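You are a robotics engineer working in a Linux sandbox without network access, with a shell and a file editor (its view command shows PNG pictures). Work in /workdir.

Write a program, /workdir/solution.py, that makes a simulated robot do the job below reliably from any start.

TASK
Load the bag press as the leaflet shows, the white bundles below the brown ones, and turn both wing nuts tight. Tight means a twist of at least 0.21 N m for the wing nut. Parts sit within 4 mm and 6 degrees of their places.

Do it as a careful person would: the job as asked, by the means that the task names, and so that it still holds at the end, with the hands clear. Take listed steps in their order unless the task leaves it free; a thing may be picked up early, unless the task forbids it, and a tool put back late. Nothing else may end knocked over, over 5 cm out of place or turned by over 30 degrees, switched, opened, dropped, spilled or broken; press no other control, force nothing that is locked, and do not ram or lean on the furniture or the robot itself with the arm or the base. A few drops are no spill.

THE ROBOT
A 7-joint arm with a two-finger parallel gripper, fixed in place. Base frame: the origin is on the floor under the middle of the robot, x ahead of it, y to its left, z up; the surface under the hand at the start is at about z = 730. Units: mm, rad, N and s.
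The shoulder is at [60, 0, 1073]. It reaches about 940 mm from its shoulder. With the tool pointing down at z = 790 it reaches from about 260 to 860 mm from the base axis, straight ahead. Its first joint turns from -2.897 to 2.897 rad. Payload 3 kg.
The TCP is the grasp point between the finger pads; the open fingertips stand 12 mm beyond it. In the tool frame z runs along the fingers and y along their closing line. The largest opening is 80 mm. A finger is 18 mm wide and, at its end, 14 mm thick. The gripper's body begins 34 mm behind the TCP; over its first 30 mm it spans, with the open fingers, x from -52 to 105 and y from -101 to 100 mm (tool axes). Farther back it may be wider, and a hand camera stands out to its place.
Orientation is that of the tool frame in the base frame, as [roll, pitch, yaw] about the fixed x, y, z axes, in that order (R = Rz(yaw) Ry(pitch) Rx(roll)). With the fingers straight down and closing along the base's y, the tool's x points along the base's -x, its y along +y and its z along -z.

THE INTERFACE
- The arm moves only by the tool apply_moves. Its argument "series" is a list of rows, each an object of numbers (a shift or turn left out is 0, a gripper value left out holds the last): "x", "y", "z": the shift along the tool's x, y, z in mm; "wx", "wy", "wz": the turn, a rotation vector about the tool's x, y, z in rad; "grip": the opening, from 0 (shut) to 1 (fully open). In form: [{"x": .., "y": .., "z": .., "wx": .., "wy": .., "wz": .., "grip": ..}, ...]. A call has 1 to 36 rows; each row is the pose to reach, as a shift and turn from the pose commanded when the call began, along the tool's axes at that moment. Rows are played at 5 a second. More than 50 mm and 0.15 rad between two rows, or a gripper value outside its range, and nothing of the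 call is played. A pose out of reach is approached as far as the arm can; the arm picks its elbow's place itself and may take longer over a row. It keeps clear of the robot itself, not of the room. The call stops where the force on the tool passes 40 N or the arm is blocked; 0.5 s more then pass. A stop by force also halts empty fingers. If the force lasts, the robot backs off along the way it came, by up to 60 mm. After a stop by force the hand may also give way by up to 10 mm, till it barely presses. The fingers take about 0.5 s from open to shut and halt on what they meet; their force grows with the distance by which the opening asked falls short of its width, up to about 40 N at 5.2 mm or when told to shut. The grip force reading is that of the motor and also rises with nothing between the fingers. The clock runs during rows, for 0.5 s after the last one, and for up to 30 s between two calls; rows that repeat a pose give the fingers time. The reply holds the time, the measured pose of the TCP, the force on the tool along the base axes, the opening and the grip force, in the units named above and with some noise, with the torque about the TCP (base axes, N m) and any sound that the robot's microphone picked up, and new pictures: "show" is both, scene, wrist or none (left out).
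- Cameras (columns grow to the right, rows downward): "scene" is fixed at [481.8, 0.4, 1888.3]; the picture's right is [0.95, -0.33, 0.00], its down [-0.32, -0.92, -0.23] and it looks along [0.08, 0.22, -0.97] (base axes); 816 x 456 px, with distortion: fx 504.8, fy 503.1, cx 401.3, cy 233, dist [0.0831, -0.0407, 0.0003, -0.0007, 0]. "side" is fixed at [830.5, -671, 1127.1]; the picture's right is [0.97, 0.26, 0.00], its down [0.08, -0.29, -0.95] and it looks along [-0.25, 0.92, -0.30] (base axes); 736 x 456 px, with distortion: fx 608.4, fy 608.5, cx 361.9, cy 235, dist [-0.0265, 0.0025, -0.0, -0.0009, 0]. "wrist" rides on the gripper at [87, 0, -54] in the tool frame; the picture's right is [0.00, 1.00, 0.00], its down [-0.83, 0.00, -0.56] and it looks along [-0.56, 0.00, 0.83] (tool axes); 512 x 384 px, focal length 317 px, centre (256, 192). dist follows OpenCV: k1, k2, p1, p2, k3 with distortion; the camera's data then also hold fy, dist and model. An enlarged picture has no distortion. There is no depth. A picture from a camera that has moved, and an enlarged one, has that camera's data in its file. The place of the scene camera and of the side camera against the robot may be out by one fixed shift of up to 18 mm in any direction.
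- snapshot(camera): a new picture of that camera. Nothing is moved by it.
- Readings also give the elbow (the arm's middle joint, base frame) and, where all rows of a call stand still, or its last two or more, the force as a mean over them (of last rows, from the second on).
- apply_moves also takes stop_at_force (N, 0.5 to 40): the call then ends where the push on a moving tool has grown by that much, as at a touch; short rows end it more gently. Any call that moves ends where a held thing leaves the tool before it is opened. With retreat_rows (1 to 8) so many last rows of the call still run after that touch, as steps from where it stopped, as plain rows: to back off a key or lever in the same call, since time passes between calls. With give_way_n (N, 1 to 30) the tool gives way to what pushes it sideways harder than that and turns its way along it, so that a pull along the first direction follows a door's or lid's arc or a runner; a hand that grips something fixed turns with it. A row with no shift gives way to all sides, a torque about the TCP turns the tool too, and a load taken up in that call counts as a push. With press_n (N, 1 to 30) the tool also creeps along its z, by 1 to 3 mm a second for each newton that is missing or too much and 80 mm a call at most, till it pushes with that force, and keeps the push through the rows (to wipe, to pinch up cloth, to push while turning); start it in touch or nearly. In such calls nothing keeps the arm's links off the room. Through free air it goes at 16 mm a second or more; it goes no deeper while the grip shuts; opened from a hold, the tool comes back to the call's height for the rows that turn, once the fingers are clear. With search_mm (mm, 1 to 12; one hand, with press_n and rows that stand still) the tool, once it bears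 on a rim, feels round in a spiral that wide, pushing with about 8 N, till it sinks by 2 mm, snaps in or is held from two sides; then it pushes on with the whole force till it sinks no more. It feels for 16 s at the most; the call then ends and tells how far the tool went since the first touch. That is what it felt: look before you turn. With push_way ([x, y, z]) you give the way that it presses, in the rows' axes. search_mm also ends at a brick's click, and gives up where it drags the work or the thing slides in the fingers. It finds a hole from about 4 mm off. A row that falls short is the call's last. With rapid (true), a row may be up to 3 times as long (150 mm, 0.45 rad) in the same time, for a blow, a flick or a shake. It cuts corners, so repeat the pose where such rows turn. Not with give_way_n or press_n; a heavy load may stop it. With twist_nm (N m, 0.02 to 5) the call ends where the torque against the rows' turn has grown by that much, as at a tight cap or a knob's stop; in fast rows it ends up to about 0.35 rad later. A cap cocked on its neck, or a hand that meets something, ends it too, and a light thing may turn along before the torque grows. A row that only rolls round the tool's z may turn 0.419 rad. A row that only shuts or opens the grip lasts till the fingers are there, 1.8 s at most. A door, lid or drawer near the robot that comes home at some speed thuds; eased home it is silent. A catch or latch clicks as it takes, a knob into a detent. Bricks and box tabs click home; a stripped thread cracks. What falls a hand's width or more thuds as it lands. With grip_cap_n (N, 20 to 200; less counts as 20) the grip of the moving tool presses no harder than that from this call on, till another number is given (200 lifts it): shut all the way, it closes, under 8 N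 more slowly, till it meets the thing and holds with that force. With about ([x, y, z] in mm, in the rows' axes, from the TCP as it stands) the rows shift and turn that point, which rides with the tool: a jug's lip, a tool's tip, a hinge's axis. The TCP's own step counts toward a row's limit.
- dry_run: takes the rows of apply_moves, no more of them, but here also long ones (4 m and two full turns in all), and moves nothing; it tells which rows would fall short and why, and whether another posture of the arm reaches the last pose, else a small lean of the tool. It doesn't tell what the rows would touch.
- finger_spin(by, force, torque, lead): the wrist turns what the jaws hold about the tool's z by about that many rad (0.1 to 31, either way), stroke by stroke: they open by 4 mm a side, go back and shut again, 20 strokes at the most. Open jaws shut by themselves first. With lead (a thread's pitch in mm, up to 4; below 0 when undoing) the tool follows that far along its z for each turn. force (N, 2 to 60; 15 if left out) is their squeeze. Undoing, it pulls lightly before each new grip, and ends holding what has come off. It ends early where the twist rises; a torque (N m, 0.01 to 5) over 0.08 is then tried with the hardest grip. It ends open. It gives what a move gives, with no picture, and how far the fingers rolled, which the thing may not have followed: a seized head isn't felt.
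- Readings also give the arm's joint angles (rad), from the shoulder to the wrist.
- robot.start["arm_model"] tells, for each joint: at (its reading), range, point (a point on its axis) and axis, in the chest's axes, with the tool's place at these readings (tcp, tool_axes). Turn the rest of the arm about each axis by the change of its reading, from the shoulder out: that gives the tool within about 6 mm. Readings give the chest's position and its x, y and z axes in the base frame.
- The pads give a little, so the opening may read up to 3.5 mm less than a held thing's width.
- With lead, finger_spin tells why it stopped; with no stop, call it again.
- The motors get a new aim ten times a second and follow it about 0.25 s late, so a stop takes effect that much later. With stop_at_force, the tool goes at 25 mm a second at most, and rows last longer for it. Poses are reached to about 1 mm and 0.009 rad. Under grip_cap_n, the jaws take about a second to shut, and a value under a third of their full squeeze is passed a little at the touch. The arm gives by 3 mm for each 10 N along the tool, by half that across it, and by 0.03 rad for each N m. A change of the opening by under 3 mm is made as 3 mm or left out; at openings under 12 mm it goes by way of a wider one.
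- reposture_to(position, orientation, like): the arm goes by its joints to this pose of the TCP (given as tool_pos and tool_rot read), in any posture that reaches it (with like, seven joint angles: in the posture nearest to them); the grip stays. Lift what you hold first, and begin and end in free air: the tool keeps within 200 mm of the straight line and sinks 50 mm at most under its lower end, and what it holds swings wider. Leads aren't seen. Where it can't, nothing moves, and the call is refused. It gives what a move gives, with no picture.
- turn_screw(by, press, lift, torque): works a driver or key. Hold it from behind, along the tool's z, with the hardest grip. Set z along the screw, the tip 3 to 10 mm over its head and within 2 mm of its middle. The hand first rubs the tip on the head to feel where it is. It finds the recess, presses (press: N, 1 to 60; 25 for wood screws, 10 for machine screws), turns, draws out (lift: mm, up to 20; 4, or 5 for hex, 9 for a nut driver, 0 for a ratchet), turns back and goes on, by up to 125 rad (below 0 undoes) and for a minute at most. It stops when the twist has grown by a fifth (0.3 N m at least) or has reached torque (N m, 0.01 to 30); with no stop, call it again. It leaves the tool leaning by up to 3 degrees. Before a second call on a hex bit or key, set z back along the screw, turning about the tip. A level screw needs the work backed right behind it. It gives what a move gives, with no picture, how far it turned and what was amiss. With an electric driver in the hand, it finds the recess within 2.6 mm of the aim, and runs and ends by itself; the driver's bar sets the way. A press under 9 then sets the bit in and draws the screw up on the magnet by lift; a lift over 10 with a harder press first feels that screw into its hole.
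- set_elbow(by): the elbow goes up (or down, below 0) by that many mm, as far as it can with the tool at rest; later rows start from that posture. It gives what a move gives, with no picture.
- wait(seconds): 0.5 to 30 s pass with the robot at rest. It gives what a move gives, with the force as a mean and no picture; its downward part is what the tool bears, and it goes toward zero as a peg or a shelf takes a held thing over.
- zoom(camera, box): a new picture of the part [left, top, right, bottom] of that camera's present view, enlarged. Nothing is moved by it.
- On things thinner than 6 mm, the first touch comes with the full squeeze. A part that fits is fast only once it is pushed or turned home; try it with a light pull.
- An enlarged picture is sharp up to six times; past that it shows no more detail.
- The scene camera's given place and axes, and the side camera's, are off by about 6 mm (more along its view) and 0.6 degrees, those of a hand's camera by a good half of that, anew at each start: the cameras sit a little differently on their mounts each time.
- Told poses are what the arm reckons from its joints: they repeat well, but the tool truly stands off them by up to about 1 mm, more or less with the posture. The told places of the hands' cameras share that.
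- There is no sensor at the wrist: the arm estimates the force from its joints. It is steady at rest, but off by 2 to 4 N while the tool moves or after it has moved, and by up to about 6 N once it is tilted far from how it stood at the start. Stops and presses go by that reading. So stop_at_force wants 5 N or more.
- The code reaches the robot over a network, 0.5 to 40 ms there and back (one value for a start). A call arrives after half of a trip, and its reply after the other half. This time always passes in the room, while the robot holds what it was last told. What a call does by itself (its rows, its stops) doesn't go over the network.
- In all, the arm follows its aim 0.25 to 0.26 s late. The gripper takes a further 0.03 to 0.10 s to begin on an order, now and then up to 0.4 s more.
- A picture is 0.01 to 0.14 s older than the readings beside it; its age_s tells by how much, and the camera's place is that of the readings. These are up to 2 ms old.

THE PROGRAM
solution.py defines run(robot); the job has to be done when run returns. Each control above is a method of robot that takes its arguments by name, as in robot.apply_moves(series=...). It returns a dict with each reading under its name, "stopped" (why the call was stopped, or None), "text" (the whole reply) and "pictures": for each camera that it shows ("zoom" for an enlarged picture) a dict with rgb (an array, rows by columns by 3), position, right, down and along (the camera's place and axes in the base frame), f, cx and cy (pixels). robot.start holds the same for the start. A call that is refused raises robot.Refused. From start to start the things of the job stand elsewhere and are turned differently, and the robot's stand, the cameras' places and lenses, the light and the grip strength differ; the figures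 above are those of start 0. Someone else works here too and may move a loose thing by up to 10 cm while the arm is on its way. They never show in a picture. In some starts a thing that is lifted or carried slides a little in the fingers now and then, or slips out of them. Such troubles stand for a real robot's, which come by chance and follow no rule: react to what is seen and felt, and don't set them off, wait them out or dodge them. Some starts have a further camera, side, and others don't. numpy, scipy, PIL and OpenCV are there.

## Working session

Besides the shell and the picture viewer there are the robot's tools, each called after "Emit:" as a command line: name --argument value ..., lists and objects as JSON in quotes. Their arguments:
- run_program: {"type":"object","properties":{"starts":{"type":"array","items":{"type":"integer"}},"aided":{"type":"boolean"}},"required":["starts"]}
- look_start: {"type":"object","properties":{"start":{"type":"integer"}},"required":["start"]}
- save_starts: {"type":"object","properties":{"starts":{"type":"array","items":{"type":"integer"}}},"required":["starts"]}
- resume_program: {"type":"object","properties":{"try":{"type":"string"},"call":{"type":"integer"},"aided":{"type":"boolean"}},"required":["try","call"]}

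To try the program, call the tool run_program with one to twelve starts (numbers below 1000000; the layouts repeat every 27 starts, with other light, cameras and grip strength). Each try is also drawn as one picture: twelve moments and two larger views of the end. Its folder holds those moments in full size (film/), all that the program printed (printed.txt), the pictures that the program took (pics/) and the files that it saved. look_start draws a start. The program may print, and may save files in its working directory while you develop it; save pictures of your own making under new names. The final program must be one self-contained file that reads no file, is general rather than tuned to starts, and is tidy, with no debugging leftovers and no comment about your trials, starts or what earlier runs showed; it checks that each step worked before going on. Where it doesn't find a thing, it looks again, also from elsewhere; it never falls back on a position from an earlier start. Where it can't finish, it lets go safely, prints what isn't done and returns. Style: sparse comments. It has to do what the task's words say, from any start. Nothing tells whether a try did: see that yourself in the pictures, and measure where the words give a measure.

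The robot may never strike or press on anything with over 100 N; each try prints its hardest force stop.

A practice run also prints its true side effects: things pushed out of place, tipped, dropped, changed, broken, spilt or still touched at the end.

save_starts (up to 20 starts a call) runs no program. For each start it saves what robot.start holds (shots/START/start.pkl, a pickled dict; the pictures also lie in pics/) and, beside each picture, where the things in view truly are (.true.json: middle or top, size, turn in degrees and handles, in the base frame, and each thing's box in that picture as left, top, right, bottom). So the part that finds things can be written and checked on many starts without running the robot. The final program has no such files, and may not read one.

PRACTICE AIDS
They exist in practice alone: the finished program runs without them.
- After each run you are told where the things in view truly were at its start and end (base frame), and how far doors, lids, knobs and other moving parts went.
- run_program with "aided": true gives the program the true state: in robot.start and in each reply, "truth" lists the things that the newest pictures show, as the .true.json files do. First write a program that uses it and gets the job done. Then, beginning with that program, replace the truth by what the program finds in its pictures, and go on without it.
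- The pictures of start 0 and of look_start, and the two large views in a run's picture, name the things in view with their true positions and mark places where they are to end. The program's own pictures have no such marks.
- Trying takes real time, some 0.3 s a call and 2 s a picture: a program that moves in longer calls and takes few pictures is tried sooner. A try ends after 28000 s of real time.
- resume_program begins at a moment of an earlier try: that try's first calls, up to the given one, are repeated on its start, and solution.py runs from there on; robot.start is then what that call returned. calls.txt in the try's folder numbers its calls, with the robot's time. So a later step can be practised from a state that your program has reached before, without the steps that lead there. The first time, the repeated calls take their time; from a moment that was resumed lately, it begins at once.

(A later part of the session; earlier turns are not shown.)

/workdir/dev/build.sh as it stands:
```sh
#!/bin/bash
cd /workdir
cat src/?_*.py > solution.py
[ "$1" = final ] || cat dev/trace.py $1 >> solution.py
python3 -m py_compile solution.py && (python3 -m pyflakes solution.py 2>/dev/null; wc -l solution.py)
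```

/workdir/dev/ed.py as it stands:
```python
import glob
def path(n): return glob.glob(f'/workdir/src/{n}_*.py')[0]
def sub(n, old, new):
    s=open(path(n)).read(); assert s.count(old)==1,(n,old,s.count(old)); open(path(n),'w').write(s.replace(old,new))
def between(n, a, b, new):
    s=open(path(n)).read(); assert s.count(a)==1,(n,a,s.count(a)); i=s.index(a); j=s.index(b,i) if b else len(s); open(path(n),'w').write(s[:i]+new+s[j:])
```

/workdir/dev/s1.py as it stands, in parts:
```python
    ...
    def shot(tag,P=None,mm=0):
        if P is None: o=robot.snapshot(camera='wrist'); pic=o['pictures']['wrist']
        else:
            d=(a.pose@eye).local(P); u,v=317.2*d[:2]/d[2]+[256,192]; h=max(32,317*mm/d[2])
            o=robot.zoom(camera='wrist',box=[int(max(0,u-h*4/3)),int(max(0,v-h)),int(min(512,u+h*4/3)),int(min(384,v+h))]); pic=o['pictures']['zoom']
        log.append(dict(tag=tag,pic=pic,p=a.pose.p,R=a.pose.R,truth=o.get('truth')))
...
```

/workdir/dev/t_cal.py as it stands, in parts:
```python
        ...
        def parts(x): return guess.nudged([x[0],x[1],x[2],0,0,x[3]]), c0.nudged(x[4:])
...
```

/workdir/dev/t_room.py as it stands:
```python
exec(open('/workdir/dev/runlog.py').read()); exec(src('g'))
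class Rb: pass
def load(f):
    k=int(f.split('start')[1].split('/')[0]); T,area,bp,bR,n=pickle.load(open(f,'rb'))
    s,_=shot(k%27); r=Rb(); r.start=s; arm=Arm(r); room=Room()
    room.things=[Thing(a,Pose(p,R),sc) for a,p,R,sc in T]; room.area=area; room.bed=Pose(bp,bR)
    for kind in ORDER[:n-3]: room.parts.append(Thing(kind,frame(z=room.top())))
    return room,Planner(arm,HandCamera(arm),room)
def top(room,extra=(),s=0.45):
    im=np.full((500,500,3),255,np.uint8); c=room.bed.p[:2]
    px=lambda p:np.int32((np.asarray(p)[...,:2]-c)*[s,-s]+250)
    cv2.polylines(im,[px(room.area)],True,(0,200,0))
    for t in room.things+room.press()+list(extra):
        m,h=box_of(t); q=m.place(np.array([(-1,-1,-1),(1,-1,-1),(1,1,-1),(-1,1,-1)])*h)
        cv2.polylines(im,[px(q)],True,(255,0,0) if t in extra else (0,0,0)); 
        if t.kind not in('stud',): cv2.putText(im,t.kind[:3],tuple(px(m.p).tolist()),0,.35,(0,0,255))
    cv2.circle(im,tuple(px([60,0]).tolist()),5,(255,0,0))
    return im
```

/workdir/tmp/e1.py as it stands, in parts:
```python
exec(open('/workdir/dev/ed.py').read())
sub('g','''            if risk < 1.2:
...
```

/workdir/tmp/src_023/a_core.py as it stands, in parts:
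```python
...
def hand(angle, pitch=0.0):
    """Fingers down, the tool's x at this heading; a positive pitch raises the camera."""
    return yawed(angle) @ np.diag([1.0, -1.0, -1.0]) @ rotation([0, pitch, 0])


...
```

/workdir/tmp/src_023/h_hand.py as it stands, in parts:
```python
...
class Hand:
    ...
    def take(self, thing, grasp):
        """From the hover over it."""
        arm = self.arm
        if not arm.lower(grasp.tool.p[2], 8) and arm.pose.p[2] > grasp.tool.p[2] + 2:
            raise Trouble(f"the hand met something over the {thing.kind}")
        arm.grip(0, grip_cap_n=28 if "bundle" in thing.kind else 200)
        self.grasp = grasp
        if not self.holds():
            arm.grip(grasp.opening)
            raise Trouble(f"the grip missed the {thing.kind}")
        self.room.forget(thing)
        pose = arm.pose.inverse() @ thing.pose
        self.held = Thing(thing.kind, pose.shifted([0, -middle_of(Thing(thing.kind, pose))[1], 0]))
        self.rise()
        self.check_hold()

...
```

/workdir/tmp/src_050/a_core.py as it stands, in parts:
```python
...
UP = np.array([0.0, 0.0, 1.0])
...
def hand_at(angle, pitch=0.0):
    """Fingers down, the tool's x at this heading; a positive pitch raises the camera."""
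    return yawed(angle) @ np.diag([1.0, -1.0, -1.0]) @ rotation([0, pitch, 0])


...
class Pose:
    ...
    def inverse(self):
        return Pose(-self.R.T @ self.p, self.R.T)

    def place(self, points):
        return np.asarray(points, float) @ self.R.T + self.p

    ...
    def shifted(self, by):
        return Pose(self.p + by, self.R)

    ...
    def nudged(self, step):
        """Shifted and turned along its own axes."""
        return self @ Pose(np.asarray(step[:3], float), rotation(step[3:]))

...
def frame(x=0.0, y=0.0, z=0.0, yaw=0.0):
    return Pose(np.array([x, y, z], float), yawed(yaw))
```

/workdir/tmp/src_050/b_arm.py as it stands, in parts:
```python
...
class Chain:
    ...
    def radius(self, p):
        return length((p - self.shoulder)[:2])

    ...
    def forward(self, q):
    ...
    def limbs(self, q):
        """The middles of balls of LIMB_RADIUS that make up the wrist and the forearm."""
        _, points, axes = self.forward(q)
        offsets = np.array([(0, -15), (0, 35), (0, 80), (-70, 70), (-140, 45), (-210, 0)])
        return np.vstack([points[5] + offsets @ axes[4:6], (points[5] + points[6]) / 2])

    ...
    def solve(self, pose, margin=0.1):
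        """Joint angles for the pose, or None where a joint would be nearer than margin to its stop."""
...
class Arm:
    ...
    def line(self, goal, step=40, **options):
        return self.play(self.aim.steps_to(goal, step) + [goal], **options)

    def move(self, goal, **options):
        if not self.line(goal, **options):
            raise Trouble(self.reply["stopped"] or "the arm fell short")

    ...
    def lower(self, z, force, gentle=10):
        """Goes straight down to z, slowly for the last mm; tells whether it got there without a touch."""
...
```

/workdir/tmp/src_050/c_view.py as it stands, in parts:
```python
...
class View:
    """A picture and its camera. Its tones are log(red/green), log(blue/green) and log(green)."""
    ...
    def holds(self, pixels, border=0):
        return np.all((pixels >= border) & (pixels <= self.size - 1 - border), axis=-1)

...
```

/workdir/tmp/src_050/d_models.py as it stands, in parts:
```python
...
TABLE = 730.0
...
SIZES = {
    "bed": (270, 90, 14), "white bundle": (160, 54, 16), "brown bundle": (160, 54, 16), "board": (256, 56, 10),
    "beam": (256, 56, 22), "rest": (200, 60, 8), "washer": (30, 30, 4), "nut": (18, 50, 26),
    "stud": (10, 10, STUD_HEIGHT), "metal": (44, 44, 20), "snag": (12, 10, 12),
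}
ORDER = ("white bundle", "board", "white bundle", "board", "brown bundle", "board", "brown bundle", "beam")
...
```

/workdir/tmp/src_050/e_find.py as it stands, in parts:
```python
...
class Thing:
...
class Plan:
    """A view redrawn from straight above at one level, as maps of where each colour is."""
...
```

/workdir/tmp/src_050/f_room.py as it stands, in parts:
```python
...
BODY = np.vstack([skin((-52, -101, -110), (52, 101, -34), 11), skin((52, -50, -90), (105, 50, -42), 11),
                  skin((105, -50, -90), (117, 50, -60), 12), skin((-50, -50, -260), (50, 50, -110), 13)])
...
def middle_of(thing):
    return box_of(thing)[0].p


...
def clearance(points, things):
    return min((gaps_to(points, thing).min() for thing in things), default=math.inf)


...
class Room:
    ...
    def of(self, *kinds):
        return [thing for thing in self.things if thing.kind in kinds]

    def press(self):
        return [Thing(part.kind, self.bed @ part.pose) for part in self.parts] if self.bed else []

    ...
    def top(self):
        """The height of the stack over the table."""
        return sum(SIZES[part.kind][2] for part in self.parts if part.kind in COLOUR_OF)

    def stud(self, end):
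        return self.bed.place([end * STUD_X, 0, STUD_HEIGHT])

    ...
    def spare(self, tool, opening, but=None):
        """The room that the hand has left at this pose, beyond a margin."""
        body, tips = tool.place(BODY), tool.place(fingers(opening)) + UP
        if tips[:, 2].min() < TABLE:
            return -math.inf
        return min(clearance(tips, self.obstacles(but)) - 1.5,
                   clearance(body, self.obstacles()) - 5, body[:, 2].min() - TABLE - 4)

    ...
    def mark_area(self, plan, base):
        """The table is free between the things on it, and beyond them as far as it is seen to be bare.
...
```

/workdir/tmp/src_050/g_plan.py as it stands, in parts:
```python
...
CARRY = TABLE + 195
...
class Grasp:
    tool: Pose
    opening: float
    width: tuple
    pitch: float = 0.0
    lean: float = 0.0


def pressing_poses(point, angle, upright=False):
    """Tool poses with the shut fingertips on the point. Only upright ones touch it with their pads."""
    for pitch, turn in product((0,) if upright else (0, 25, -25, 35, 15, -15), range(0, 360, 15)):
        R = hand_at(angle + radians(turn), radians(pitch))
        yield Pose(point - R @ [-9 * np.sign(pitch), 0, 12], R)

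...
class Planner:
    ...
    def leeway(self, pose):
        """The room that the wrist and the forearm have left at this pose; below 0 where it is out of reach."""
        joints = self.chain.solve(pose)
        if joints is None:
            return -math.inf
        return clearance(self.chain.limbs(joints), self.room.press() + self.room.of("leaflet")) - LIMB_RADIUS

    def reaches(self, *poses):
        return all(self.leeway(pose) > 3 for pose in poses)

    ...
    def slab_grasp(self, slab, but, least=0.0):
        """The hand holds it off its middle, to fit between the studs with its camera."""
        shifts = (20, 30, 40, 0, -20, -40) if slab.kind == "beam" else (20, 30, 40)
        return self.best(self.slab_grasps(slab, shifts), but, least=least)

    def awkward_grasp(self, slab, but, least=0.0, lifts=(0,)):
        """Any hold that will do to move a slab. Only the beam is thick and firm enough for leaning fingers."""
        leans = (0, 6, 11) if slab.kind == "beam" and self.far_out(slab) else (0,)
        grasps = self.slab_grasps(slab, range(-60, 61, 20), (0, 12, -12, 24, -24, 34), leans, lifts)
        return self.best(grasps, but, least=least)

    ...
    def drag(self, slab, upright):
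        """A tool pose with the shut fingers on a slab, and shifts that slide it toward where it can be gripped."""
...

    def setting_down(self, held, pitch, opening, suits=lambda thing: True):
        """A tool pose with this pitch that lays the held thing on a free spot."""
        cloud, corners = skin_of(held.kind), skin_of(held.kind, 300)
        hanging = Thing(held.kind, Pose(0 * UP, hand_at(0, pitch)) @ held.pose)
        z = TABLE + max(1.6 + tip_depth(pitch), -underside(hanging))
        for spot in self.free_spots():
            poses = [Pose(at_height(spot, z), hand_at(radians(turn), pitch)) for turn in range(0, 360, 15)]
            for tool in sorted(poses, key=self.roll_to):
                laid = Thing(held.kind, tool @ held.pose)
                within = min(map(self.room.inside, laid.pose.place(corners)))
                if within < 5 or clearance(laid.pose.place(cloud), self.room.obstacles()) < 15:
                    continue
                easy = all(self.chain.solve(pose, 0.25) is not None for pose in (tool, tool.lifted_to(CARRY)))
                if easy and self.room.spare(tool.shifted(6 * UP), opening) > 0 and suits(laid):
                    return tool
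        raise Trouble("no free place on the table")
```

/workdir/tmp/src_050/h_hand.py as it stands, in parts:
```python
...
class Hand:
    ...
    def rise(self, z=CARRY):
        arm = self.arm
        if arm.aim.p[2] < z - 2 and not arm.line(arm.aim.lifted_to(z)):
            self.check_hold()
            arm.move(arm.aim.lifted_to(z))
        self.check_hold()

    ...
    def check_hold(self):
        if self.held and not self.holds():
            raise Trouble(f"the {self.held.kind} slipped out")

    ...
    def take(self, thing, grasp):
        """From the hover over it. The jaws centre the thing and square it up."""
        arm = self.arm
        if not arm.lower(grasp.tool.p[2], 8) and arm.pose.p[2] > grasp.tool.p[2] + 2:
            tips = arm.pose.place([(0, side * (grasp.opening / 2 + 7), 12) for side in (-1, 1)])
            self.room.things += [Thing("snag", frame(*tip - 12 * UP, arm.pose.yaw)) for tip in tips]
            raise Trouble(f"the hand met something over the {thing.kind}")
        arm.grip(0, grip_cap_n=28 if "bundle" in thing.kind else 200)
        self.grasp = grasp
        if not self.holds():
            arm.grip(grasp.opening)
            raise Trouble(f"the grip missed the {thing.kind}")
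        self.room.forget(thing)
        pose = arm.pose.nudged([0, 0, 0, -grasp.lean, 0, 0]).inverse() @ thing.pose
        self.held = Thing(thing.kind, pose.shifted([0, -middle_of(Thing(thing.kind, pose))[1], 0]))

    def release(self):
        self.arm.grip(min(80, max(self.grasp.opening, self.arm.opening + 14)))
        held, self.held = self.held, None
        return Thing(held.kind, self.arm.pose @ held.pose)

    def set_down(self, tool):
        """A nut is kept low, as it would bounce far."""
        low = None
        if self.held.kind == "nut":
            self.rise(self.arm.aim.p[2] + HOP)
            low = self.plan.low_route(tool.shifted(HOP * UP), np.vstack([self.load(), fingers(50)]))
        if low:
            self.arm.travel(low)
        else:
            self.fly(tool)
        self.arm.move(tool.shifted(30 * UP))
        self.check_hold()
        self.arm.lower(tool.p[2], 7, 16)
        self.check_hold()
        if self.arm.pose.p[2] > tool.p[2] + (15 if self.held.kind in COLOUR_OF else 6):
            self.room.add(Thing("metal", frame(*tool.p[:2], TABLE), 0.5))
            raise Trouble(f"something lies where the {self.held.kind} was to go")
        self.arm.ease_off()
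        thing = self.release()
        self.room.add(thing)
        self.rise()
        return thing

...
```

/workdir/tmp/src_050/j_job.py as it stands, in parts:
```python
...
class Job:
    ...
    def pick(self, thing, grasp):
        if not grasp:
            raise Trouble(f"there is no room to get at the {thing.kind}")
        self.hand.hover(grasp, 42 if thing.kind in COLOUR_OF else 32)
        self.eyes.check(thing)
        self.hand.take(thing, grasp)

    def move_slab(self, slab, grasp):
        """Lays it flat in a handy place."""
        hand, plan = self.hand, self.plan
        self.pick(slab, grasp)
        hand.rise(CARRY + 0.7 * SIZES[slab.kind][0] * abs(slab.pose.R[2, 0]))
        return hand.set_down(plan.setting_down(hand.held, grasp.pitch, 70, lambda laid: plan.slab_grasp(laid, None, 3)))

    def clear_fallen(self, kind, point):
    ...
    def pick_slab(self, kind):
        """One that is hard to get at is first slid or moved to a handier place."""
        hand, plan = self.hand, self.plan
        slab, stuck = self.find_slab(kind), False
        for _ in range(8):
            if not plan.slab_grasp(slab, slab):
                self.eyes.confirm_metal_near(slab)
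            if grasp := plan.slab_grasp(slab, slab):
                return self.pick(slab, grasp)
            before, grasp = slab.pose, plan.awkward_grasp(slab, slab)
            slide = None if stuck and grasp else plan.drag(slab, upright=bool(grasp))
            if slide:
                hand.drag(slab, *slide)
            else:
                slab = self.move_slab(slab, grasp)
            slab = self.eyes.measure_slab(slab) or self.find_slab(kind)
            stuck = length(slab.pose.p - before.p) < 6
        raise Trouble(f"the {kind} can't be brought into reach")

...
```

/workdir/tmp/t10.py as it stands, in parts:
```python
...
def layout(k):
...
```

```bash
cd /workdir; grep -n -E 'blocked|left the tool' runs/050_start1080/log.txt | cut -c1-260; n=$(grep -n 'hold_over the nut slipped' runs/050_start1080/log.txt | head -1 | cut -d: -f1); sed -n "$((n-8)),\$p" runs/050_start1080/log.txt | grep -v -e '^ *pic #' -e 'key ' -e 'greyness' | sed 's/^ *//; s/ -> None//; s#/0.0/0.0>#>#g' | cut -c1-170 | head -120
```

```text
490:      STOP #446 stopped in row 5: the held thing left the tool; the commanded pose is now the measured one
604:          STOP #544 stopped in row 5: the arm was blocked (forearm on something outside); the commanded pose is now the measured one
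606:        !! set_down stopped in row 5: the arm was blocked (forearm on something outside); the commanded pose is now the measured one
650:          STOP #582 stopped in row 5: the arm was blocked (forearm on something outside); the commanded pose is now the measured one
652:        !! set_down stopped in row 5: the arm was blocked (forearm on something outside); the commanded pose is now the measured one
697:          STOP #619 stopped in row 5: the arm was blocked; the commanded pose is now the measured one
699:        !! set_down stopped in row 5: the arm was blocked; the commanded pose is now the measured one
745:          STOP #658 stopped in row 5: the held thing left the tool; the commanded pose is now the measured one
747:        !! set_down stopped in row 5: the held thing left the tool; the commanded pose is now the measured one
> check nut<245.0 541.1 730.0 120.1>0.58 #442
fit <-0.9 0.4 0.3 -0.4/0.3/0.1> 0.62
> take nut<245.0 541.1 730.0 120.1>0.58 G<245.0 541.1 749.0 h-59.9/0.0>62 #443
= lower 749.00 8 -> True <245.1 540.9 749.5 h-60.0/-0.2> F [-1.9, 0.3, 0.5] T 0.08 op 61.90 
= grip 0 -> 49.00 <245.0 540.9 749.6 h-60.0/-0.2> F [-1.7, 0.5, 0.8] T 0.07 op 49.00 
> hold_over [<528.7 271.9 872.0 -152.2>] 3 #445
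STOP #446 stopped in row 5: the held thing left the tool; the commanded pose is now the measured one
!! hold_over the nut slipped out
> recover #446
= grip 80 -> 79.90 <244.8 540.7 925.3 h-60.0/0.1> F [0.0, 1.4, 0.2] T 0.02 op 79.90 
reposture #450
. best_fit [<527.7 265.1 868.7 92.3> 0.21]
= nut_on -1
> put_nut -1 #451
. best_fit [<527.2 265.5 868.9 92.2> 0.21]
= nut_on -1
> start_nut -1 #453
. fit_stud 0.93
= stud_tip -1 5.56 -> [528.6, 271.9, 872.0]
> stand_nut #455
reposture #457
= slabs_in . [245.1, 540.4, 730.0] -> [rest<301.4 618.1 730.0 140.8>0.68]
= look_around [245.1, 540.4, 730.0] metal<1014.0 -86.5 730.0 0.0>0.37 metal<640.0 -70.5 730.0 0.0>0.20 metal<380.0 825.5 730.0 0.0>0.18 metal<468.4 475.4 730.0 0.0>0.18 m
> measure_metal metal<248.8 542.9 730.0 0.0>0.26 #458
. fit_nut [<245.7 541.2 731.6 119.9/0.1/0.8> 0.53]
. fit_washer [<246.9 544.8 730.0 -0.0/0.0/-0.0> 0.33]
= identify . metal<248.8 542.9 730.0 0.0>0.26 -> nut<245.7 541.2 731.6 119.9/0.1/0.8>0.53
reposture #462
< measure_metal nut<246.0 542.0 730.0 119.8>0.58
< stand_nut [nut<246.0 542.0 730.0 119.8>0.58 G<246.0 542.0 749.0 h-60.2/0.0>62]
> pick nut<246.0 542.0 730.0 119.8>0.58 G<246.0 542.0 749.0 h-60.2/0.0>62 #463
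= settle <246.0 542.0 781.0 h-60.2/0.0> <245.7 541.9 781.4 h-60.2/-0.1>
> check nut<246.0 542.0 730.0 119.8>0.58 #469
fit <-1.1 0.1 0.2 -0.2/0.2/0.1> 0.60
> take nut<246.0 542.0 730.0 119.8>0.58 G<246.0 542.0 749.0 h-60.2/0.0>62 #470
= lower 749.00 8 -> True <245.7 541.6 749.0 h-60.2/-0.1> F [-1.9, 0.8, -0.2] T -0.06 op 61.90 
= grip 0 -> 49.00 <245.7 541.6 748.9 h-60.2/-0.1> F [-1.8, 0.8, -0.1] T -0.06 op 49.00 
> hold_over [<528.6 271.9 872.0 -152.2>] 3 #472
= in_hand nut [1.0, -0.0, -0.5] [0.0, -0.0, -0.0] 0.57
= settle <527.9 271.5 893.4 h27.8/-0.1> <527.8 271.6 893.6 h27.6/0.1>
< hold_over <527.9 271.5 890.4 h27.8/-0.1>
= lower 886.40 7 -> False <528.2 271.5 887.1 h27.6/-0.4> F [-0.9, 0.9, 0.5] T -0.05 op 49.00 6: the force on the tool chang
= roll 4.90 0 0.25 -> True <527.9 271.7 885.6 h106.7/0.3> F [-2.7, -0.1, 5.1] T 0.01 op 49.00 
= pull <527.9 271.7 885.6 h106.9/0.3> F [0.6, 1.2, -5.8] T 0.02 op 49.00 
= grip 63.00 -> 63.20 <527.9 271.7 885.7 h106.9/0.3> F [0.0, 0.0, 0.6] T 0.03 op 63.20 
> screw -1 5 0.40 #486
reposture #488
reposture #490
. best_fit [<528.9 270.2 871.3 106.9> 0.55]
= nut_on -1 -> nut<527.9 271.9 863.0 106.9>0.55
reposture #493
= settle <527.9 271.9 906.5 h16.9/0.0> <528.1 271.7 906.2 h16.9/-0.1>
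= lower 878.49 8 -> True <528.0 271.9 878.3 h16.9/-0.1> F [-1.3, -0.6, -0.1] T -0.08 op 61.90 
= grip 0 -> 17.70 <528.1 271.6 878.3 h16.9/-0.1> F [-0.6, -1.0, -0.2] T -0.08 op 17.70 
= roll 3.14 0.75 0.40 -> True <528.1 271.3 877.1 h-163.2/-0.1> F [0.3, -0.5, 0.4] T 0.06 op 17.70 
= grip 62 -> 61.50 <528.1 271.2 877.1 h-163.1/-0.2> F [0.4, 0.8, 0.2] T 0.08 op 61.50 
= roll -3.14 -0.75 0.41 -> True <527.8 271.4 878.0 h17.3/0.4> F [-0.5, 0.5, 0.1] T -0.17 op 61.50 
= grip 0 -> 17.70 <527.7 271.2 877.7 h17.0/0.1> F [-1.2, 0.4, 0.2] T -0.13 op 17.70 
= roll 3.14 0.75 0.40 -> True <528.4 271.4 877.0 h-163.2/0.1> F [0.1, 1.2, -0.6] T 0.05 op 17.70 
= grip 62 -> 62.20 <527.2 272.1 877.2 h-163.2/0.1> F [0.3, 0.1, 0.3] T -0.07 op 62.20 
= roll -3.14 -0.75 0.41 -> True <527.8 271.8 878.3 h17.3/0.3> F [-1.3, 0.3, 0.3] T -0.19 op 62.20 
= grip 0 -> 17.30 <527.9 271.5 878.2 h17.1/0.3> F [-0.5, -0.8, 0.5] T -0.13 op 17.30 
= roll 3.14 0.75 0.40 -> True <528.2 271.8 877.2 h-163.2/-0.1> F [-2.5, 0.8, -0.7] T -0.03 op 17.30 
= grip 62 -> 61.50 <527.3 272.0 877.6 h-163.2/-0.1> F [-1.2, 0.1, -0.3] T -0.02 op 61.50 
= roll -3.14 -0.75 0.41 -> True <527.5 271.6 878.8 h17.2/0.3> F [-0.6, 1.1, -0.7] T -0.08 op 61.50 
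= grip 0 -> 17.30 <527.6 271.5 878.4 h17.0/0.3> F [-0.2, 1.4, -0.6] T -0.08 op 17.30 
= roll 3.14 0.75 0.40 -> True <528.3 271.7 877.4 h-163.3/0.0> F [2.5, 2.6, 0.1] T -0.21 op 17.30 
= grip 62 -> 61.50 <527.1 272.1 877.4 h-163.1/-0.0> F [-0.3, 0.2, -0.3] T -0.23 op 61.50 
= roll -3.14 -0.75 0.41 -> True <527.3 272.2 877.7 h17.2/0.2> F [-0.2, -0.1, 0.0] T 0.04 op 61.50 
= grip 0 -> 17.30 <527.9 271.9 878.2 h17.1/0.2> F [0.2, 0.0, 0.6] T 0.03 op 17.30 
= roll 3.14 0.75 0.40 -> True <528.6 272.0 877.5 h-163.4/-0.2> F [2.3, 2.5, -0.6] T -0.05 op 17.30 
= grip 62 -> 62.60 <528.1 271.7 877.2 h-163.3/-0.1> F [-1.2, 1.3, -0.6] T 0.01 op 62.60 
< screw False
reposture #517
. best_fit [<529.2 270.4 868.2 105.9> 0.54]
= nut_on -1 -> nut<528.6 271.4 863.0 105.9>0.54
> put_nut 1 #518
reposture #520
. best_fit [<373.6 416.6 868.1 56.8> 0.26]
= nut_on 1
> start_nut 1 #521
. fit_stud 0.94
= stud_tip 1 5.56 -> [367.0, 415.5, 872.0]
> stand_nut #523
> measure_metal metal<450.1 504.1 730.0 0.0>0.48 #523
reposture #525
. fit_nut [<440.8 496.5 739.8 -73.9/86.0/-92.7> 0.73]
. fit_washer [<462.9 494.1 730.0 0.0/-0.0/-0.0> 0.18]
= identify . metal<450.1 504.1 730.0 0.0>0.48 -> nut<440.8 496.5 739.8 -73.9/86.0/-92.7>0.73
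reposture #528
< measure_metal nut<441.0 496.7 739.2 -89.6/87.1/-108.7>0.77
> raise_nut nut<441.0 496.7 739.2 -89.6/87.1/-108.7>0.77 G<458.9 502.9 746.5 h-160.9/42.0>62 #529
> pick nut<441.0 496.7 739.2 -89.6/87.1/-108.7>0.77 G<458.9 502.9 746.5 h-160.9/42.0>62 #529
= settle <458.9 502.9 778.5 h-160.9/42.0> <458.5 502.9 778.5 h-161.1/42.0>
> check nut<441.0 496.7 739.2 -89.6/87.1/-108.7>0.77 #536
fit <0.5 -0.4 -0.9 0.2/-1.0/0.7> 0.78
> take nut<441.0 496.7 739.2 -89.6/87.1/-108.7>0.77 G<458.9 502.9 746.5 h-160.9/42.0>62 #537
= lower 746.54 8 -> True <458.9 502.6 746.3 h-161.2/42.1> F [-0.9, 1.4, 0.3] T -0.01 op 61.90 
= grip 0 -> 49.00 <458.9 502.7 746.4 h-161.2/42.0> F [-1.1, 1.4, 0.3] T -0.01 op 49.00 
> set_down <504.6 540.6 753.5 h-135.0/-28.0> #539
reposture #543
STOP #544 stopped in row 5: the arm was blocked (forearm on something outside); the commanded pose is now the measured one
!! set_down stopped in row 5: the arm was blocked (forearm on something outside); the commanded pose is now the measured one
> recover #544
> set_down <458.9 502.9 746.5 h-160.9/42.0> #544
reposture #547
= lower 746.54 7 16 -> True <459.0 502.1 746.8 h-160.9/42.1> F [-0.6, 1.0, -0.1] T 0.08 op 49.00 
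= grip 63.00 -> 63.20 <458.9 502.3 747.7 h-160.9/42.0> F [-1.4, 0.8, -0.6] T 0.04 op 63.20 
< set_down nut<441.0 496.0 740.5 -90.3/87.2/-109.6>1.00
= grip 80 -> 79.90 <458.5 502.6 925.8 h-160.9/42.0> F [-1.3, 0.3, 0.4] T -0.18 op 79.90 
reposture #556
. best_fit [<367.1 409.7 868.6 41.0> 0.24]
= nut_on 1
> put_nut 1 #557
. best_fit [<367.4 409.7 868.6 42.0> 0.24]
= nut_on 1
> start_nut 1 #559
. fit_stud 0.92
= stud_tip 1 5.56 -> [367.2, 415.4, 872.0]
> stand_nut #561
```

```bash
cd /workdir; sed -n '640,800p' runs/050_start1080/log.txt | grep -E 'set_down|STOP|measure_metal n|!!' | sed 's/^ *//' | cut -c1-150; echo; dev/lg 050_start1081 . 170 | grep -B8 -A22 'no free place' | grep -v -E 'fit_stud|stud_tip|settle'; echo;  dev/lg 050_start1105 . 170 | grep -B7 -A2 'grip missed'; dev/lg 050_start1089 . 170 | grep -B10 -A2 "doesn't go down"
```

```text
> set_down <504.7 540.4 753.5 h-135.0/-28.0> #577
STOP #582 stopped in row 5: the arm was blocked (forearm on something outside); the commanded pose is now the measured one
!! set_down stopped in row 5: the arm was blocked (forearm on something outside); the commanded pose is now the measured one
> set_down <458.7 502.5 746.5 h-160.8/42.0> #582
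< set_down nut<440.6 497.3 739.4 -76.3/87.1/-95.6>1.00
> measure_metal nut<440.6 497.3 739.4 -76.3/87.1/-95.6>1.00 #601
< measure_metal nut<440.6 497.7 739.1 -77.2/86.3/-96.7>0.78
> set_down <504.4 540.7 753.0 h-135.0/-28.0> #614
STOP #619 stopped in row 5: the arm was blocked; the commanded pose is now the measured one
!! set_down stopped in row 5: the arm was blocked; the commanded pose is now the measured one
> set_down <458.5 504.0 746.5 h-160.5/42.0> #619
< set_down nut<441.5 497.3 739.7 -74.7/86.1/-93.9>1.00
> measure_metal nut<441.5 497.3 739.7 -74.7/86.1/-93.9>1.00 #640
< measure_metal nut<441.4 497.7 739.0 -74.0/86.5/-93.6>0.77
> set_down <504.6 540.6 753.5 h-135.0/-28.0> #653
STOP #658 stopped in row 5: the held thing left the tool; the commanded pose is now the measured one
!! set_down stopped in row 5: the held thing left the tool; the commanded pose is now the measured one
< measure_metal nut<488.6 520.5 744.1 23.7/63.1/174.3>0.76
> set_down <241.7 545.4 743.7 h-60.0/0.0> #680
< set_down nut<249.9 554.0 743.9 44.1/62.8/173.6>1.00
> measure_metal nut<249.9 554.0 743.9 44.1/62.8/173.6>1.00 #689
< measure_metal nut<246.4 551.0 739.0 -50.2/86.0/91.7>0.80

> move_slab beam<887.7 -6.0 730.0 115.7>0.91 G<877.4 11.3 752.4 h-64.3/0.0>68 #40
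> pick beam<887.7 -6.0 730.0 115.7>0.91 G<877.4 11.3 752.4 h-64.3/0.0>68 #40
> check beam<887.7 -6.0 730.0 115.7>0.91 #48
fit <0.1 -0.3 -0.4 -0.0> 0.97
> take beam<887.7 -6.0 730.0 115.7>0.91 G<877.4 11.3 752.4 h-64.3/0.0>68 #49
= lower 752.44 8 -> True <877.4 10.9 752.2 h-64.3/-0.1> F [-0.2, -1.3, 2.0] T 0.12 op 67.90 
= grip 0 -> 57.40 <877.4 10.9 752.2 h-64.3/-0.1> F [-1.1, -1.0, 2.3] T 0.08 op 57.40 
!! move_slab no free place on the table
> recover #52
> set_down <877.4 11.3 752.4 h-64.3/0.0> #52
= lower 752.44 7 16 -> True <877.7 11.0 752.6 h-64.3/0.1> F [0.1, -1.5, -0.4] T 0.22 op 57.40 
= grip 71.40 -> 71.30 <877.7 11.1 753.0 h-64.3/0.1> F [-0.3, -2.1, 2.7] T 0.21 op 71.30 
< set_down beam<890.1 -4.8 731.3 115.7/0.2/-11.4>1.00
= grip 80 -> 80.00 <877.5 11.4 924.8 h-64.2/0.1> F [-0.4, -2.0, 2.0] T 0.07 op 80.00 
> slab_laid #59
= find_studs <724.6 -10.9 730.0 90.0>
= top_slab white bundle -> white bundle<709.7 15.6 744.0 89.7>0.00
< slab_laid False
> lay_slab #66
= slabs_in . [877.5, 11.4, 730.0] -> [beam<887.7 -6.0 730.0 116.0>0.85]
= look_around [877.5, 11.4, 730.0] metal<664.6 505.7 730.0 0.0>0.54 metal<572.6 505.7 730.0 0.0>0.52 metal<880.6 -74.3 730.0 0.0>0.18 metal<831.2 205.2 730.0 0.0>0.39 met
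> measure_slab white bundle<561.2 -58.0 730.0 104.3>0.93 #69
= slabs_in . [561.2, -58.0, 730.0] -> [white bundle<560.6 -57.6 730.0 103.0>0.73]
< measure_slab white bundle<560.6 -57.6 730.0 103.0>0.73
> pick white bundle<560.6 -57.6 730.0 103.0>0.73 G<565.1 -77.1 743.5 h103.0/0.0>68 #72

= settle <544.3 -13.5 785.5 h-45.0/0.0> <544.4 -13.6 785.7 h-45.0/0.0>
> check white bundle<558.5 -27.7 730.0 135.0>0.56 #101
fit <1.1 0.3 0.0 0.0> 0.45
> take white bundle<557.7 -26.9 730.0 135.0>0.56 G<544.3 -13.5 743.5 h-45.0/0.0>68 #102
= lower 743.50 8 -> True <544.5 -13.6 743.7 h-45.0/0.0> F [0.1, -0.1, 2.3] T 0.19 op 68.00 
= grip 0 -> 0.00 <544.5 -13.6 743.7 h-45.0/0.0> F [0.1, -0.1, 2.3] T 0.18 op 0.00 
= grip 68 -> 68.00 <544.5 -13.6 743.7 h-45.0/0.0> F [0.2, -0.1, 2.3] T 0.19 op 68.00 
!! take the grip missed the white bundle
> recover #105
= grip 80 -> 80.00 <543.6 -13.6 925.3 h-45.0/0.0> F [0.6, -1.3, -0.7] T -0.07 op 80.00 
> check board<625.3 266.8 730.0 47.2>0.96 #73
fit <-0.2 0.1 -0.5 -0.0> 0.97
> take board<625.3 266.8 730.0 47.2>0.96 G<652.5 296.1 743.5 h-132.8/0.0>68 #74
= lower 743.50 8 -> True <652.4 295.8 744.1 h-132.9/0.0> F [-0.5, 0.0, -0.7] T 0.04 op 68.00 
= grip 0 -> 55.50 <652.4 295.8 744.2 h-132.9/0.0> F [-0.4, 0.1, -1.2] T 0.04 op 55.50 
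> hold_over [<448.9 384.9 760.0 140.0> <448.9 384.9 760.0 -40.0>] 4 #76
= in_hand board [1.7, -0.2, 0.7] [-0.0, 0.3, 0.1] 0.99
= settle <417.1 411.3 891.1 h-40.0/-0.3> <417.2 411.3 891.1 h-40.1/-0.6>
< hold_over <417.1 411.3 775.1 h-40.0/-0.3>
= lower 773.11 8 -> False <417.2 410.8 791.3 h-40.1/-0.5> F [1.2, -2.1, -1.7] T -0.11 op 55.50 6: the force on the tool chang
!! lay_slab the board doesn't go down
> recover #86
> set_down <652.5 296.1 743.5 h-132.8/0.0> #86
```

```bash
cd /workdir; cat > tmp/e.py <<'E'
exec(open('dev/ed.py').read())
sub('g','''    lean: float = 0.0

''','''    lean: float = 0.0

    def holding(self, thing, tool):
        """The thing in the tool frame, once the jaws have centred it and squared it up."""
        pose = tool.nudged([0, 0, 0, -self.lean, 0, 0]).inverse() @ thing.pose
        return Thing(thing.kind, pose.shifted([0, -middle_of(Thing(thing.kind, pose))[1], 0]))

''')
sub('g','''                if easy and self.room.spare(tool.shifted(6 * UP), opening) > 0 and suits(laid):
''','''                clear = easy and self.leeway(tool) > 12 and self.room.spare(tool.shifted(6 * UP), opening) > 0
                if clear and suits(laid):
''')
sub('g','def setting_down(self, held, pitch, opening, suits=lambda thing: True):','def setting_down(self, held, pitch, opening, suits):')
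sub('h','''        """From the hover over it. The jaws centre the thing and square it up."""''','''        """From the hover over it."""''')
between('h','        pose = arm.pose.nudged([0, 0, 0, -grasp.lean','\n    def release','''        self.held = grasp.holding(thing, arm.pose)
''')
sub('h','''        self.arm.move(tool.shifted(30 * UP))
        self.check_hold()
        self.arm.lower(tool.p[2], 7, 16)
        self.check_hold()
''','''        if self.arm.line(tool.shifted(30 * UP)) and self.holds():
            self.arm.lower(tool.p[2], 7, 16)
        self.check_hold()
''')
sub('h','''f"something lies where the {self.held.kind} was to go"''','''f"something is in the way where the {self.held.kind} was to go"''')
sub('j','''        self.pick(slab, grasp)
        hand.rise(CARRY + 0.7 * SIZES[slab.kind][0] * abs(slab.pose.R[2, 0]))
        return hand.set_down(plan.setting_down(hand.held, grasp.pitch, 70, lambda laid: plan.slab_grasp(laid, None, 3)))
''','''        held = grasp.holding(slab, grasp.tool)
        tool = plan.setting_down(held, grasp.pitch, 70, lambda laid: plan.slab_grasp(laid, slab, 3))
        self.pick(slab, grasp)
        hand.rise(CARRY + 0.7 * SIZES[slab.kind][0] * abs(slab.pose.R[2, 0]))
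        return hand.set_down(tool)
''')
sub('j','''            else:
                slab = self.move_slab(slab, grasp)
''','''            elif grasp:
                slab = self.move_slab(slab, grasp)
            else:
                break
''')
E
python3 tmp/e.py; dev/build.sh; python3 dev/lint.py; grep -n 'setting_down' src/*
cat > tmp/t13.py <<'E'
exec(open('/workdir/tmp/t10.py').read().split("if __name__")[0])
room,plan=layout(0)
for kind in ORDER: room.parts.append(Thing(kind,frame(z=room.top())))
for z in (753.5,783.5,800,820):
    print(z,plan.leeway(Pose(np.array([504.6,540.6,z]),hand_at(radians(-135),radians(-28)))))
E
python3 tmp/t13.py; grep -h -A1 'STOP #\(544\|582\|619\)' runs/050_start1080/log.txt | cut -c1-100; grep -E '^(544|582|619)\b' runs/050_start1080/calls.txt | cut -c1-300
```

```text
2388 solution.py
unused {'run', '__matmul__', '_'}
undefined set()
blank runs []
src/g_plan.py:291:    def setting_down(self, held, pitch, opening, suits):
src/j_job.py:138:        tool = plan.setting_down(held, grasp.pitch, 70, lambda laid: plan.slab_grasp(laid, slab, 3))
src/j_job.py:284:        return hand.set_down(self.plan.setting_down(hand.held, pitch, 64, self.plan.suits_nut))
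src/j_job.py:298:                nut = hand.set_down(plan.setting_down(hand.held, grasp.pitch, 64, plan.suits_nut))
753.5 -30.963983951859518
783.5 -11.697474787567863
800 4.346110545017851
820 25.538178982706143
          STOP #544 stopped in row 5: the arm was blocked (forearm on something outside); the comman
          key the forearm leant on something, up to 10 N 
--
          STOP #582 stopped in row 5: the arm was blocked (forearm on something outside); the comman
          key the forearm leant on something, up to 15 N 
--
          STOP #619 stopped in row 5: the arm was blocked; the commanded pose is now the measured on
          key the forearm leant on something, up to 39 N 
544 794.7 s apply_moves
582 849.2 s apply_moves
619 901.8 s apply_moves
```

```bash
cd /workdir; grep -l -E 'leant|blocked' runs/04[1567]*/log.txt runs/050*/log.txt; grep -h -E '^ *key ' runs/04[567]*/log.txt runs/050*/log.txt | sed 's/^ *//; s/[-0-9.]\+/N/g' | cut -c1-70 | sort | uniq -c | sort -rn | head -12; grep -h -E '^ *STOP' runs/04[567]*/log.txt runs/050*/log.txt | sed 's/^ *//; s/[-0-9.]\+/N/g' | cut -c1-90 | sort | uniq -c | sort -rn | head; grep -h -E '^ *!!' runs/04[567]*/log.txt runs/050*/log.txt | sed 's/^ *//; s/[-0-9.]\+/N/g' | cut -c1-80 | sort | uniq -c | sort -rn | head -40
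```

```text
runs/046_start1026/log.txt
runs/047_start1032/log.txt
runs/047_start1053/log.txt
runs/050_start1080/log.txt
    218 key hardest press of base, trunk or arm so far N N
     13 key heard thud
      8 key the forearm leant on something, up to N N 
      2 key the wrist leant on something, up to N N 
     33 STOP #N stopped in row N: the held thing left the tool; the commanded pose is now the meas
      2 STOP #N stopped in row N: the arm was blocked (forearm on something outside); the commande
      1 STOP #N stopped in row N: the arm was blocked; the commanded pose is now the measured one
     15 !! pick there is no room to get at the beam
     15 !! find_studs the studs aren't to be seen
     14 !! pull_down the fingers found nothing to press on
     11 !! move_slab no free place on the table
      7 !! hold_over stopped in row N: the held thing left the tool; the commanded pose 
      6 !! stand_nut no nut is to be found within reach
      6 !! set_down stopped in row N: the held thing left the tool; the commanded pose i
      6 !! check the white bundle isn't where it was
      5 !! hold_over the nut slipped out
      4 !! set_down the nut slipped out
      4 !! set_down something lies where the white bundle was to go
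      4 !! lay_slab the white bundle doesn't go down
      4 !! lay_slab the beam can't be brought into reach
      4 !! hold_over the board slipped out
      4 !! check the nut isn't where it was
      3 !! take the grip missed the nut
      3 !! set_down something lies where the nut was to go
      3 !! put_washer no washer is to be found within reach
      3 !! check the brown bundle isn't where it was
      2 !! take the hand met something over the white bundle
      2 !! take the hand met something over the board
      2 !! set_down stopped in row N: the arm was blocked (forearm on something outside)
      2 !! put_washer the washer doesn't go down
      2 !! measure_slab there is no place to look at the white bundle from
      2 !! lay_slab the board doesn't go down
      2 !! hold_over the white bundle slipped out
      2 !! hold_over the beam slipped out
      2 !! check the board isn't where it was
      2 !! check the beam isn't where it was
      1 !! take the grip missed the white bundle
      1 !! set_down stopped in row N: the arm was blocked; the commanded pose is now the
      1 !! move_slab the white bundle slipped out
      1 !! hold_over the washer slipped out
      1 !! hold_over the brown bundle slipped out
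      1 !! get_bearings the press isn't where it seemed to be
      1 !! get_bearings the hand's camera couldn't be calibrated
      1 !! drag the fingers found nothing to press on
      1 !! clear_fallen there is no room to get at the white bundle
```

```bash
cd /workdir; for r in 046_start1026 047_start1032 047_start1053; do echo == $r; grep -v -e '^ *pic #' -e 'key hardest' -e 'key mean' -e 'key joints' -e 'key stops' runs/$r/log.txt | grep -B2 -A1 'leant' | sed 's/^ *//' | cut -c1-170; done; grep -h 'key hardest' runs/04[567]*/log.txt runs/050*/log.txt | sed 's/^ *//' | sort | uniq -c
```

```text
== 046_start1026
> set_down <475.9 563.2 753.0 h-135.0/-28.0> #565
reposture #569
key the forearm leant on something, up to 11 N 
= lower 752.97 7 16 -> False <475.2 563.5 779.6 h-134.9/-27.9> F [0.7, 1.0, 1.7] T -0.29 op 49.30 1: the arm was blocked (forear
== 047_start1032
reposture #501
= lower 759.49 6 29 -> False <546.5 714.3 767.0 h40.4/25.2> F [1.6, 1.0, 0.8] T 0.26 op 0.00 16: the force on the tool chan
key the wrist leant on something, up to 7 N 
key the wrist leant on something, up to 7 N 
> measure_slab beam<521.1 646.2 730.0 130.3/0.0/0.0>0.75 #508
== 047_start1053
> set_down <475.8 563.2 754.0 h-135.0/-28.0> #506
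reposture #510
key the forearm leant on something, up to 41 N 
= lower 754.05 7 16 -> False <476.4 566.9 780.3 h-135.0/-28.3> F [-1.9, 4.4, 0.2] T -0.13 op 49.30 2: the arm was blocked (forear
    218 key hardest press of base, trunk or arm so far 37 N
```

```bash
cd /workdir; grep -v -e '^ *pic #' -e 'key hardest' -e 'key mean' -e 'key joints' -e 'key stops' runs/047_start1032/log.txt | grep -B7 -A4 'wrist leant' | sed 's/^ *//' | cut -c1-260; dev/lg 047_start1032 read_scene 120 | head -3; grep -c 'key hardest' runs/04[567]*/log.txt runs/050*/log.txt | grep -v ':0'
```

```text
> measure_slab beam<544.2 711.3 730.0 130.5/0.0/0.0>0.85 #496
= slabs_in . [544.2, 711.3, 730.0] -> [beam<543.8 711.2 730.0 130.3/0.0/0.0>0.75]
< measure_slab beam<543.8 711.2 730.0 130.3/0.0/0.0>0.75
= drag beam<543.8 711.2 730.0 130.3/0.0/0.0>0.75 False -> [<546.2 713.2 766.7 h40.3/25.0> [[-9.1, -7.8, 0.0] [-18.3, -15.5, 0.0] [-19.7, -32.5, 0.0] [-21.0, -49.4, 0.0] +1]]
> drag beam<543.8 711.2 730.0 130.3/0.0/0.0>0.75 <546.2 713.2 766.7 h40.3/25.0> [[-9.1, -7.8, 0.0] [-18.3, -15.5, 0.0] [-19.7, -32.5, 0.0] [-21.0, -49.4, 0.0] +1] #498
reposture #501
= lower 759.49 6 29 -> False <546.5 714.3 767.0 h40.4/25.2> F [1.6, 1.0, 0.8] T 0.26 op 0.00 16: the force on the tool chan
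key the wrist leant on something, up to 7 N 
key the wrist leant on something, up to 7 N 
> measure_slab beam<521.1 646.2 730.0 130.3/0.0/0.0>0.75 #508
reposture #510
= slabs_in . [521.1, 646.2, 730.0] -> [rest<343.8 725.1 730.0 144.1/0.0/0.0>0.87 beam<540.1 703.8 730.0 130.5/0.0/0.0>0.61]
reposture #513
= read_scene . leaflet<655.2 659.7 730.0 -45.6>0.98 board<632.4 260.7 730.0 47.1>0.96 white bundle<253.1 570.2 730.0 47.
= read_scene . leaflet<651.2 663.7 730.0 -45.6>0.98 brown bundle<309.5 505.0 730.0 47.6>0.98 white bundle<247.0 573.6 73
runs/047_start1053/log.txt:218
```

```bash
cd /workdir; cat > tmp/t13.py <<'E'
exec(open('/workdir/tmp/t10.py').read().split("if __name__")[0])
room,plan=layout(6)
for kind in ORDER[:7]: room.parts.append(Thing(kind,frame(z=room.top())))
for d in [(0,0),(-9.1,-7.8),(-18.3,-15.5),(-19.7,-32.5),(-21,-49.4),(-22.4,-66)]:
    p=Pose(np.array([546.2+d[0],713.2+d[1],764]),hand_at(radians(40.3),radians(25)))
    q=plan.chain.solve(p); L=plan.chain.limbs(q)
    print(d,round(plan.leeway(p),1),[round(clearance(l,room.press())-52) for l in L],L[-1].round(),round(room.spare(p,0,room.of('beam')[0]),1), round(clearance(p.place(BODY),room.press())))
print(room.stud(-1),room.stud(1)); print(L.round())
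q=plan.chain.solve(p); _,pts,axes=plan.chain.forward(q); print(pts.round(),axes.round(2))
room,plan=layout(0)
for kind in ORDER: room.parts.append(Thing(kind,frame(z=room.top())))
for x,y,z in ((475.2,563.5,779.6),(476.4,566.9,780.3),(504.6,540.6,783.5)):
    p=Pose(np.array([x,y,z]),hand_at(radians(-135),radians(-28)))
    L=plan.chain.limbs(plan.chain.solve(p)); print([round(clearance(l,room.press())-52) for l in L])
E
python3 tmp/t13.py
```

```text
(0, 0) 41.8 [42, 53, 80, 68, 83, 127, 81] [480. 634. 886.] 7.5 107
(-9.1, -7.8) 33.4 [33, 45, 73, 70, 93, 142, 71] [473. 625. 886.] 15.8 95
(-18.3, -15.5) 25.8 [26, 38, 67, 71, 101, 153, 63] [465. 617. 887.] 17.6 84
(-19.7, -32.5) 14.5 [15, 24, 54, 67, 107, 165, 50] [464. 600. 887.] 23.4 70
(-21, -49.4) 6.2 [6, 11, 42, 65, 112, 175, 38] [463. 583. 887.] 29.2 56
(-22.4, -66) 1.2 [1, 1, 31, 64, 118, 184, 23] [462. 566. 887.] 35.0 42
[428.27 494.42 872.  ] [593.73 355.58 872.  ]
[[ 447.  507.  923.]
 [ 401.  525.  912.]
 [ 361.  542.  902.]
 [ 342.  500.  957.]
 [ 337.  454. 1014.]
 [ 351.  400. 1076.]
 [ 462.  566.  887.]]
[[  60.    0. 1073.]
 [  60.    0. 1073.]
 [ 223.  224. 1224.]
 [ 246.  256. 1152.]
 [ 433.  512.  919.]
 [ 433.  512.  919.]
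 [ 492.  620.  855.]] [[ 0.    0.    1.  ]
 [-0.81  0.59  0.  ]
 [ 0.52  0.71  0.48]
 [-0.81  0.59  0.  ]
 [ 0.39  0.54 -0.75]
 [-0.91  0.37 -0.21]
 [ 0.32  0.27 -0.91]]
[31, 2, -13, 56, 129, 207, 18]
[31, 1, -13, 56, 128, 205, 20]
[28, 11, -12, 59, 132, 212, 17]
```

```bash
cd /workdir; cat dev/t_room.py | head -30; cat > tmp/t14.py <<'E'
exec(open('/workdir/tmp/t10.py').read().split("if __name__")[0])
import time
for k in range(27):
    room,plan=layout(k); slabs=room.of(*ORDER); al=list(room.things)
    s0,T=shot(k); v=View(s0['pictures']['scene']); room.mark_area(Plan(v,room.bed.p,1000,TABLE,4),plan.chain.shoulder)
    res={}
    for LIMB_RADIUS in (52,59):
        out=[]
        for s in slabs:
            if plan.slab_grasp(s,s): continue
            g=plan.awkward_grasp(s,s); d=plan.drag(s,bool(g))
            out.append('%s r%d %s %s'%(s.kind,plan.chain.radius(s.pose.p),'a' if g else '-','d%d/%d'%(len(d[1]),round(math.degrees(math.asin(d[0].R[2,0])))) if d else '-'))
        tools=[room.bed@frame(z=14,yaw=e)@Pose(np.array([-x,0,13.5]),hand_at(0)) for e in (0,pi) for x in (20,40)]
        out.append('bed%d'%sum(plan.reaches(t) for t in tools))
        res[LIMB_RADIUS]=out
    print(k,res[52],'' if res[52]==res[59] else '=> %s'%res[59])
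E
python3 tmp/t14.py
```

```text
exec(open('/workdir/dev/runlog.py').read()); exec(src('g'))
class Rb: pass
def load(f):
    k=int(f.split('start')[1].split('/')[0]); T,area,bp,bR,n=pickle.load(open(f,'rb'))
    s,_=shot(k%27); r=Rb(); r.start=s; arm=Arm(r); room=Room()
    room.things=[Thing(a,Pose(p,R),sc) for a,p,R,sc in T]; room.area=area; room.bed=Pose(bp,bR)
    for kind in ORDER[:n-3]: room.parts.append(Thing(kind,frame(z=room.top())))
    return room,Planner(arm,HandCamera(arm),room)
def top(room,extra=(),s=0.45):
    im=np.full((500,500,3),255,np.uint8); c=room.bed.p[:2]
    px=lambda p:np.int32((np.asarray(p)[...,:2]-c)*[s,-s]+250)
    cv2.polylines(im,[px(room.area)],True,(0,200,0))
    for t in room.things+room.press()+list(extra):
        m,h=box_of(t); q=m.place(np.array([(-1,-1,-1),(1,-1,-1),(1,1,-1),(-1,1,-1)])*h)
        cv2.polylines(im,[px(q)],True,(255,0,0) if t in extra else (0,0,0)); 
        if t.kind not in('stud',): cv2.putText(im,t.kind[:3],tuple(px(m.p).tolist()),0,.35,(0,0,255))
    cv2.circle(im,tuple(px([60,0]).tolist()),5,(255,0,0))
    return im
0 ['brown bundle r815 a d2/0', 'beam r750 - d3/0', 'bed4'] 
1 ['beam r828 a d2/0', 'bed4'] 
2 ['board r624 a d3/0', 'bed4'] 
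3 ['brown bundle r582 a d2/0', 'bed4'] 
4 ['beam r692 - d3/0', 'bed4'] 
5 ['bed4'] 
6 ['beam r847 a -', 'bed4'] 
7 ['board r516 a d4/0', 'bed4'] 
8 ['board r646 a d1/0', 'bed4'] 
9 ['board r797 a d2/0', 'bed4'] 
10 ['bed4'] 
11 ['white bundle r813 - d2/25', 'bed4'] 
12 ['white bundle r855 - d4/25', 'bed4'] => ['white bundle r855 - d4/35', 'bed4']
13 ['bed4'] 
14 ['beam r821 a d2/0', 'bed4'] 
15 ['bed3'] => ['bed2']
16 ['white bundle r793 a d2/0', 'bed4'] 
17 ['brown bundle r817 - d3/25', 'bed4'] 
18 ['bed4'] 
19 ['board r574 a d2/0', 'bed4'] 
20 ['board r525 a d2/0', 'bed4'] 
21 ['board r572 a d3/0', 'bed4'] 
22 ['bed4'] 
23 ['bed4'] 
24 ['board r662 a d3/0', 'bed4'] 
25 ['board r640 a d2/0', 'board r846 a d5/0', 'bed4'] 
26 ['bed4'] 
```

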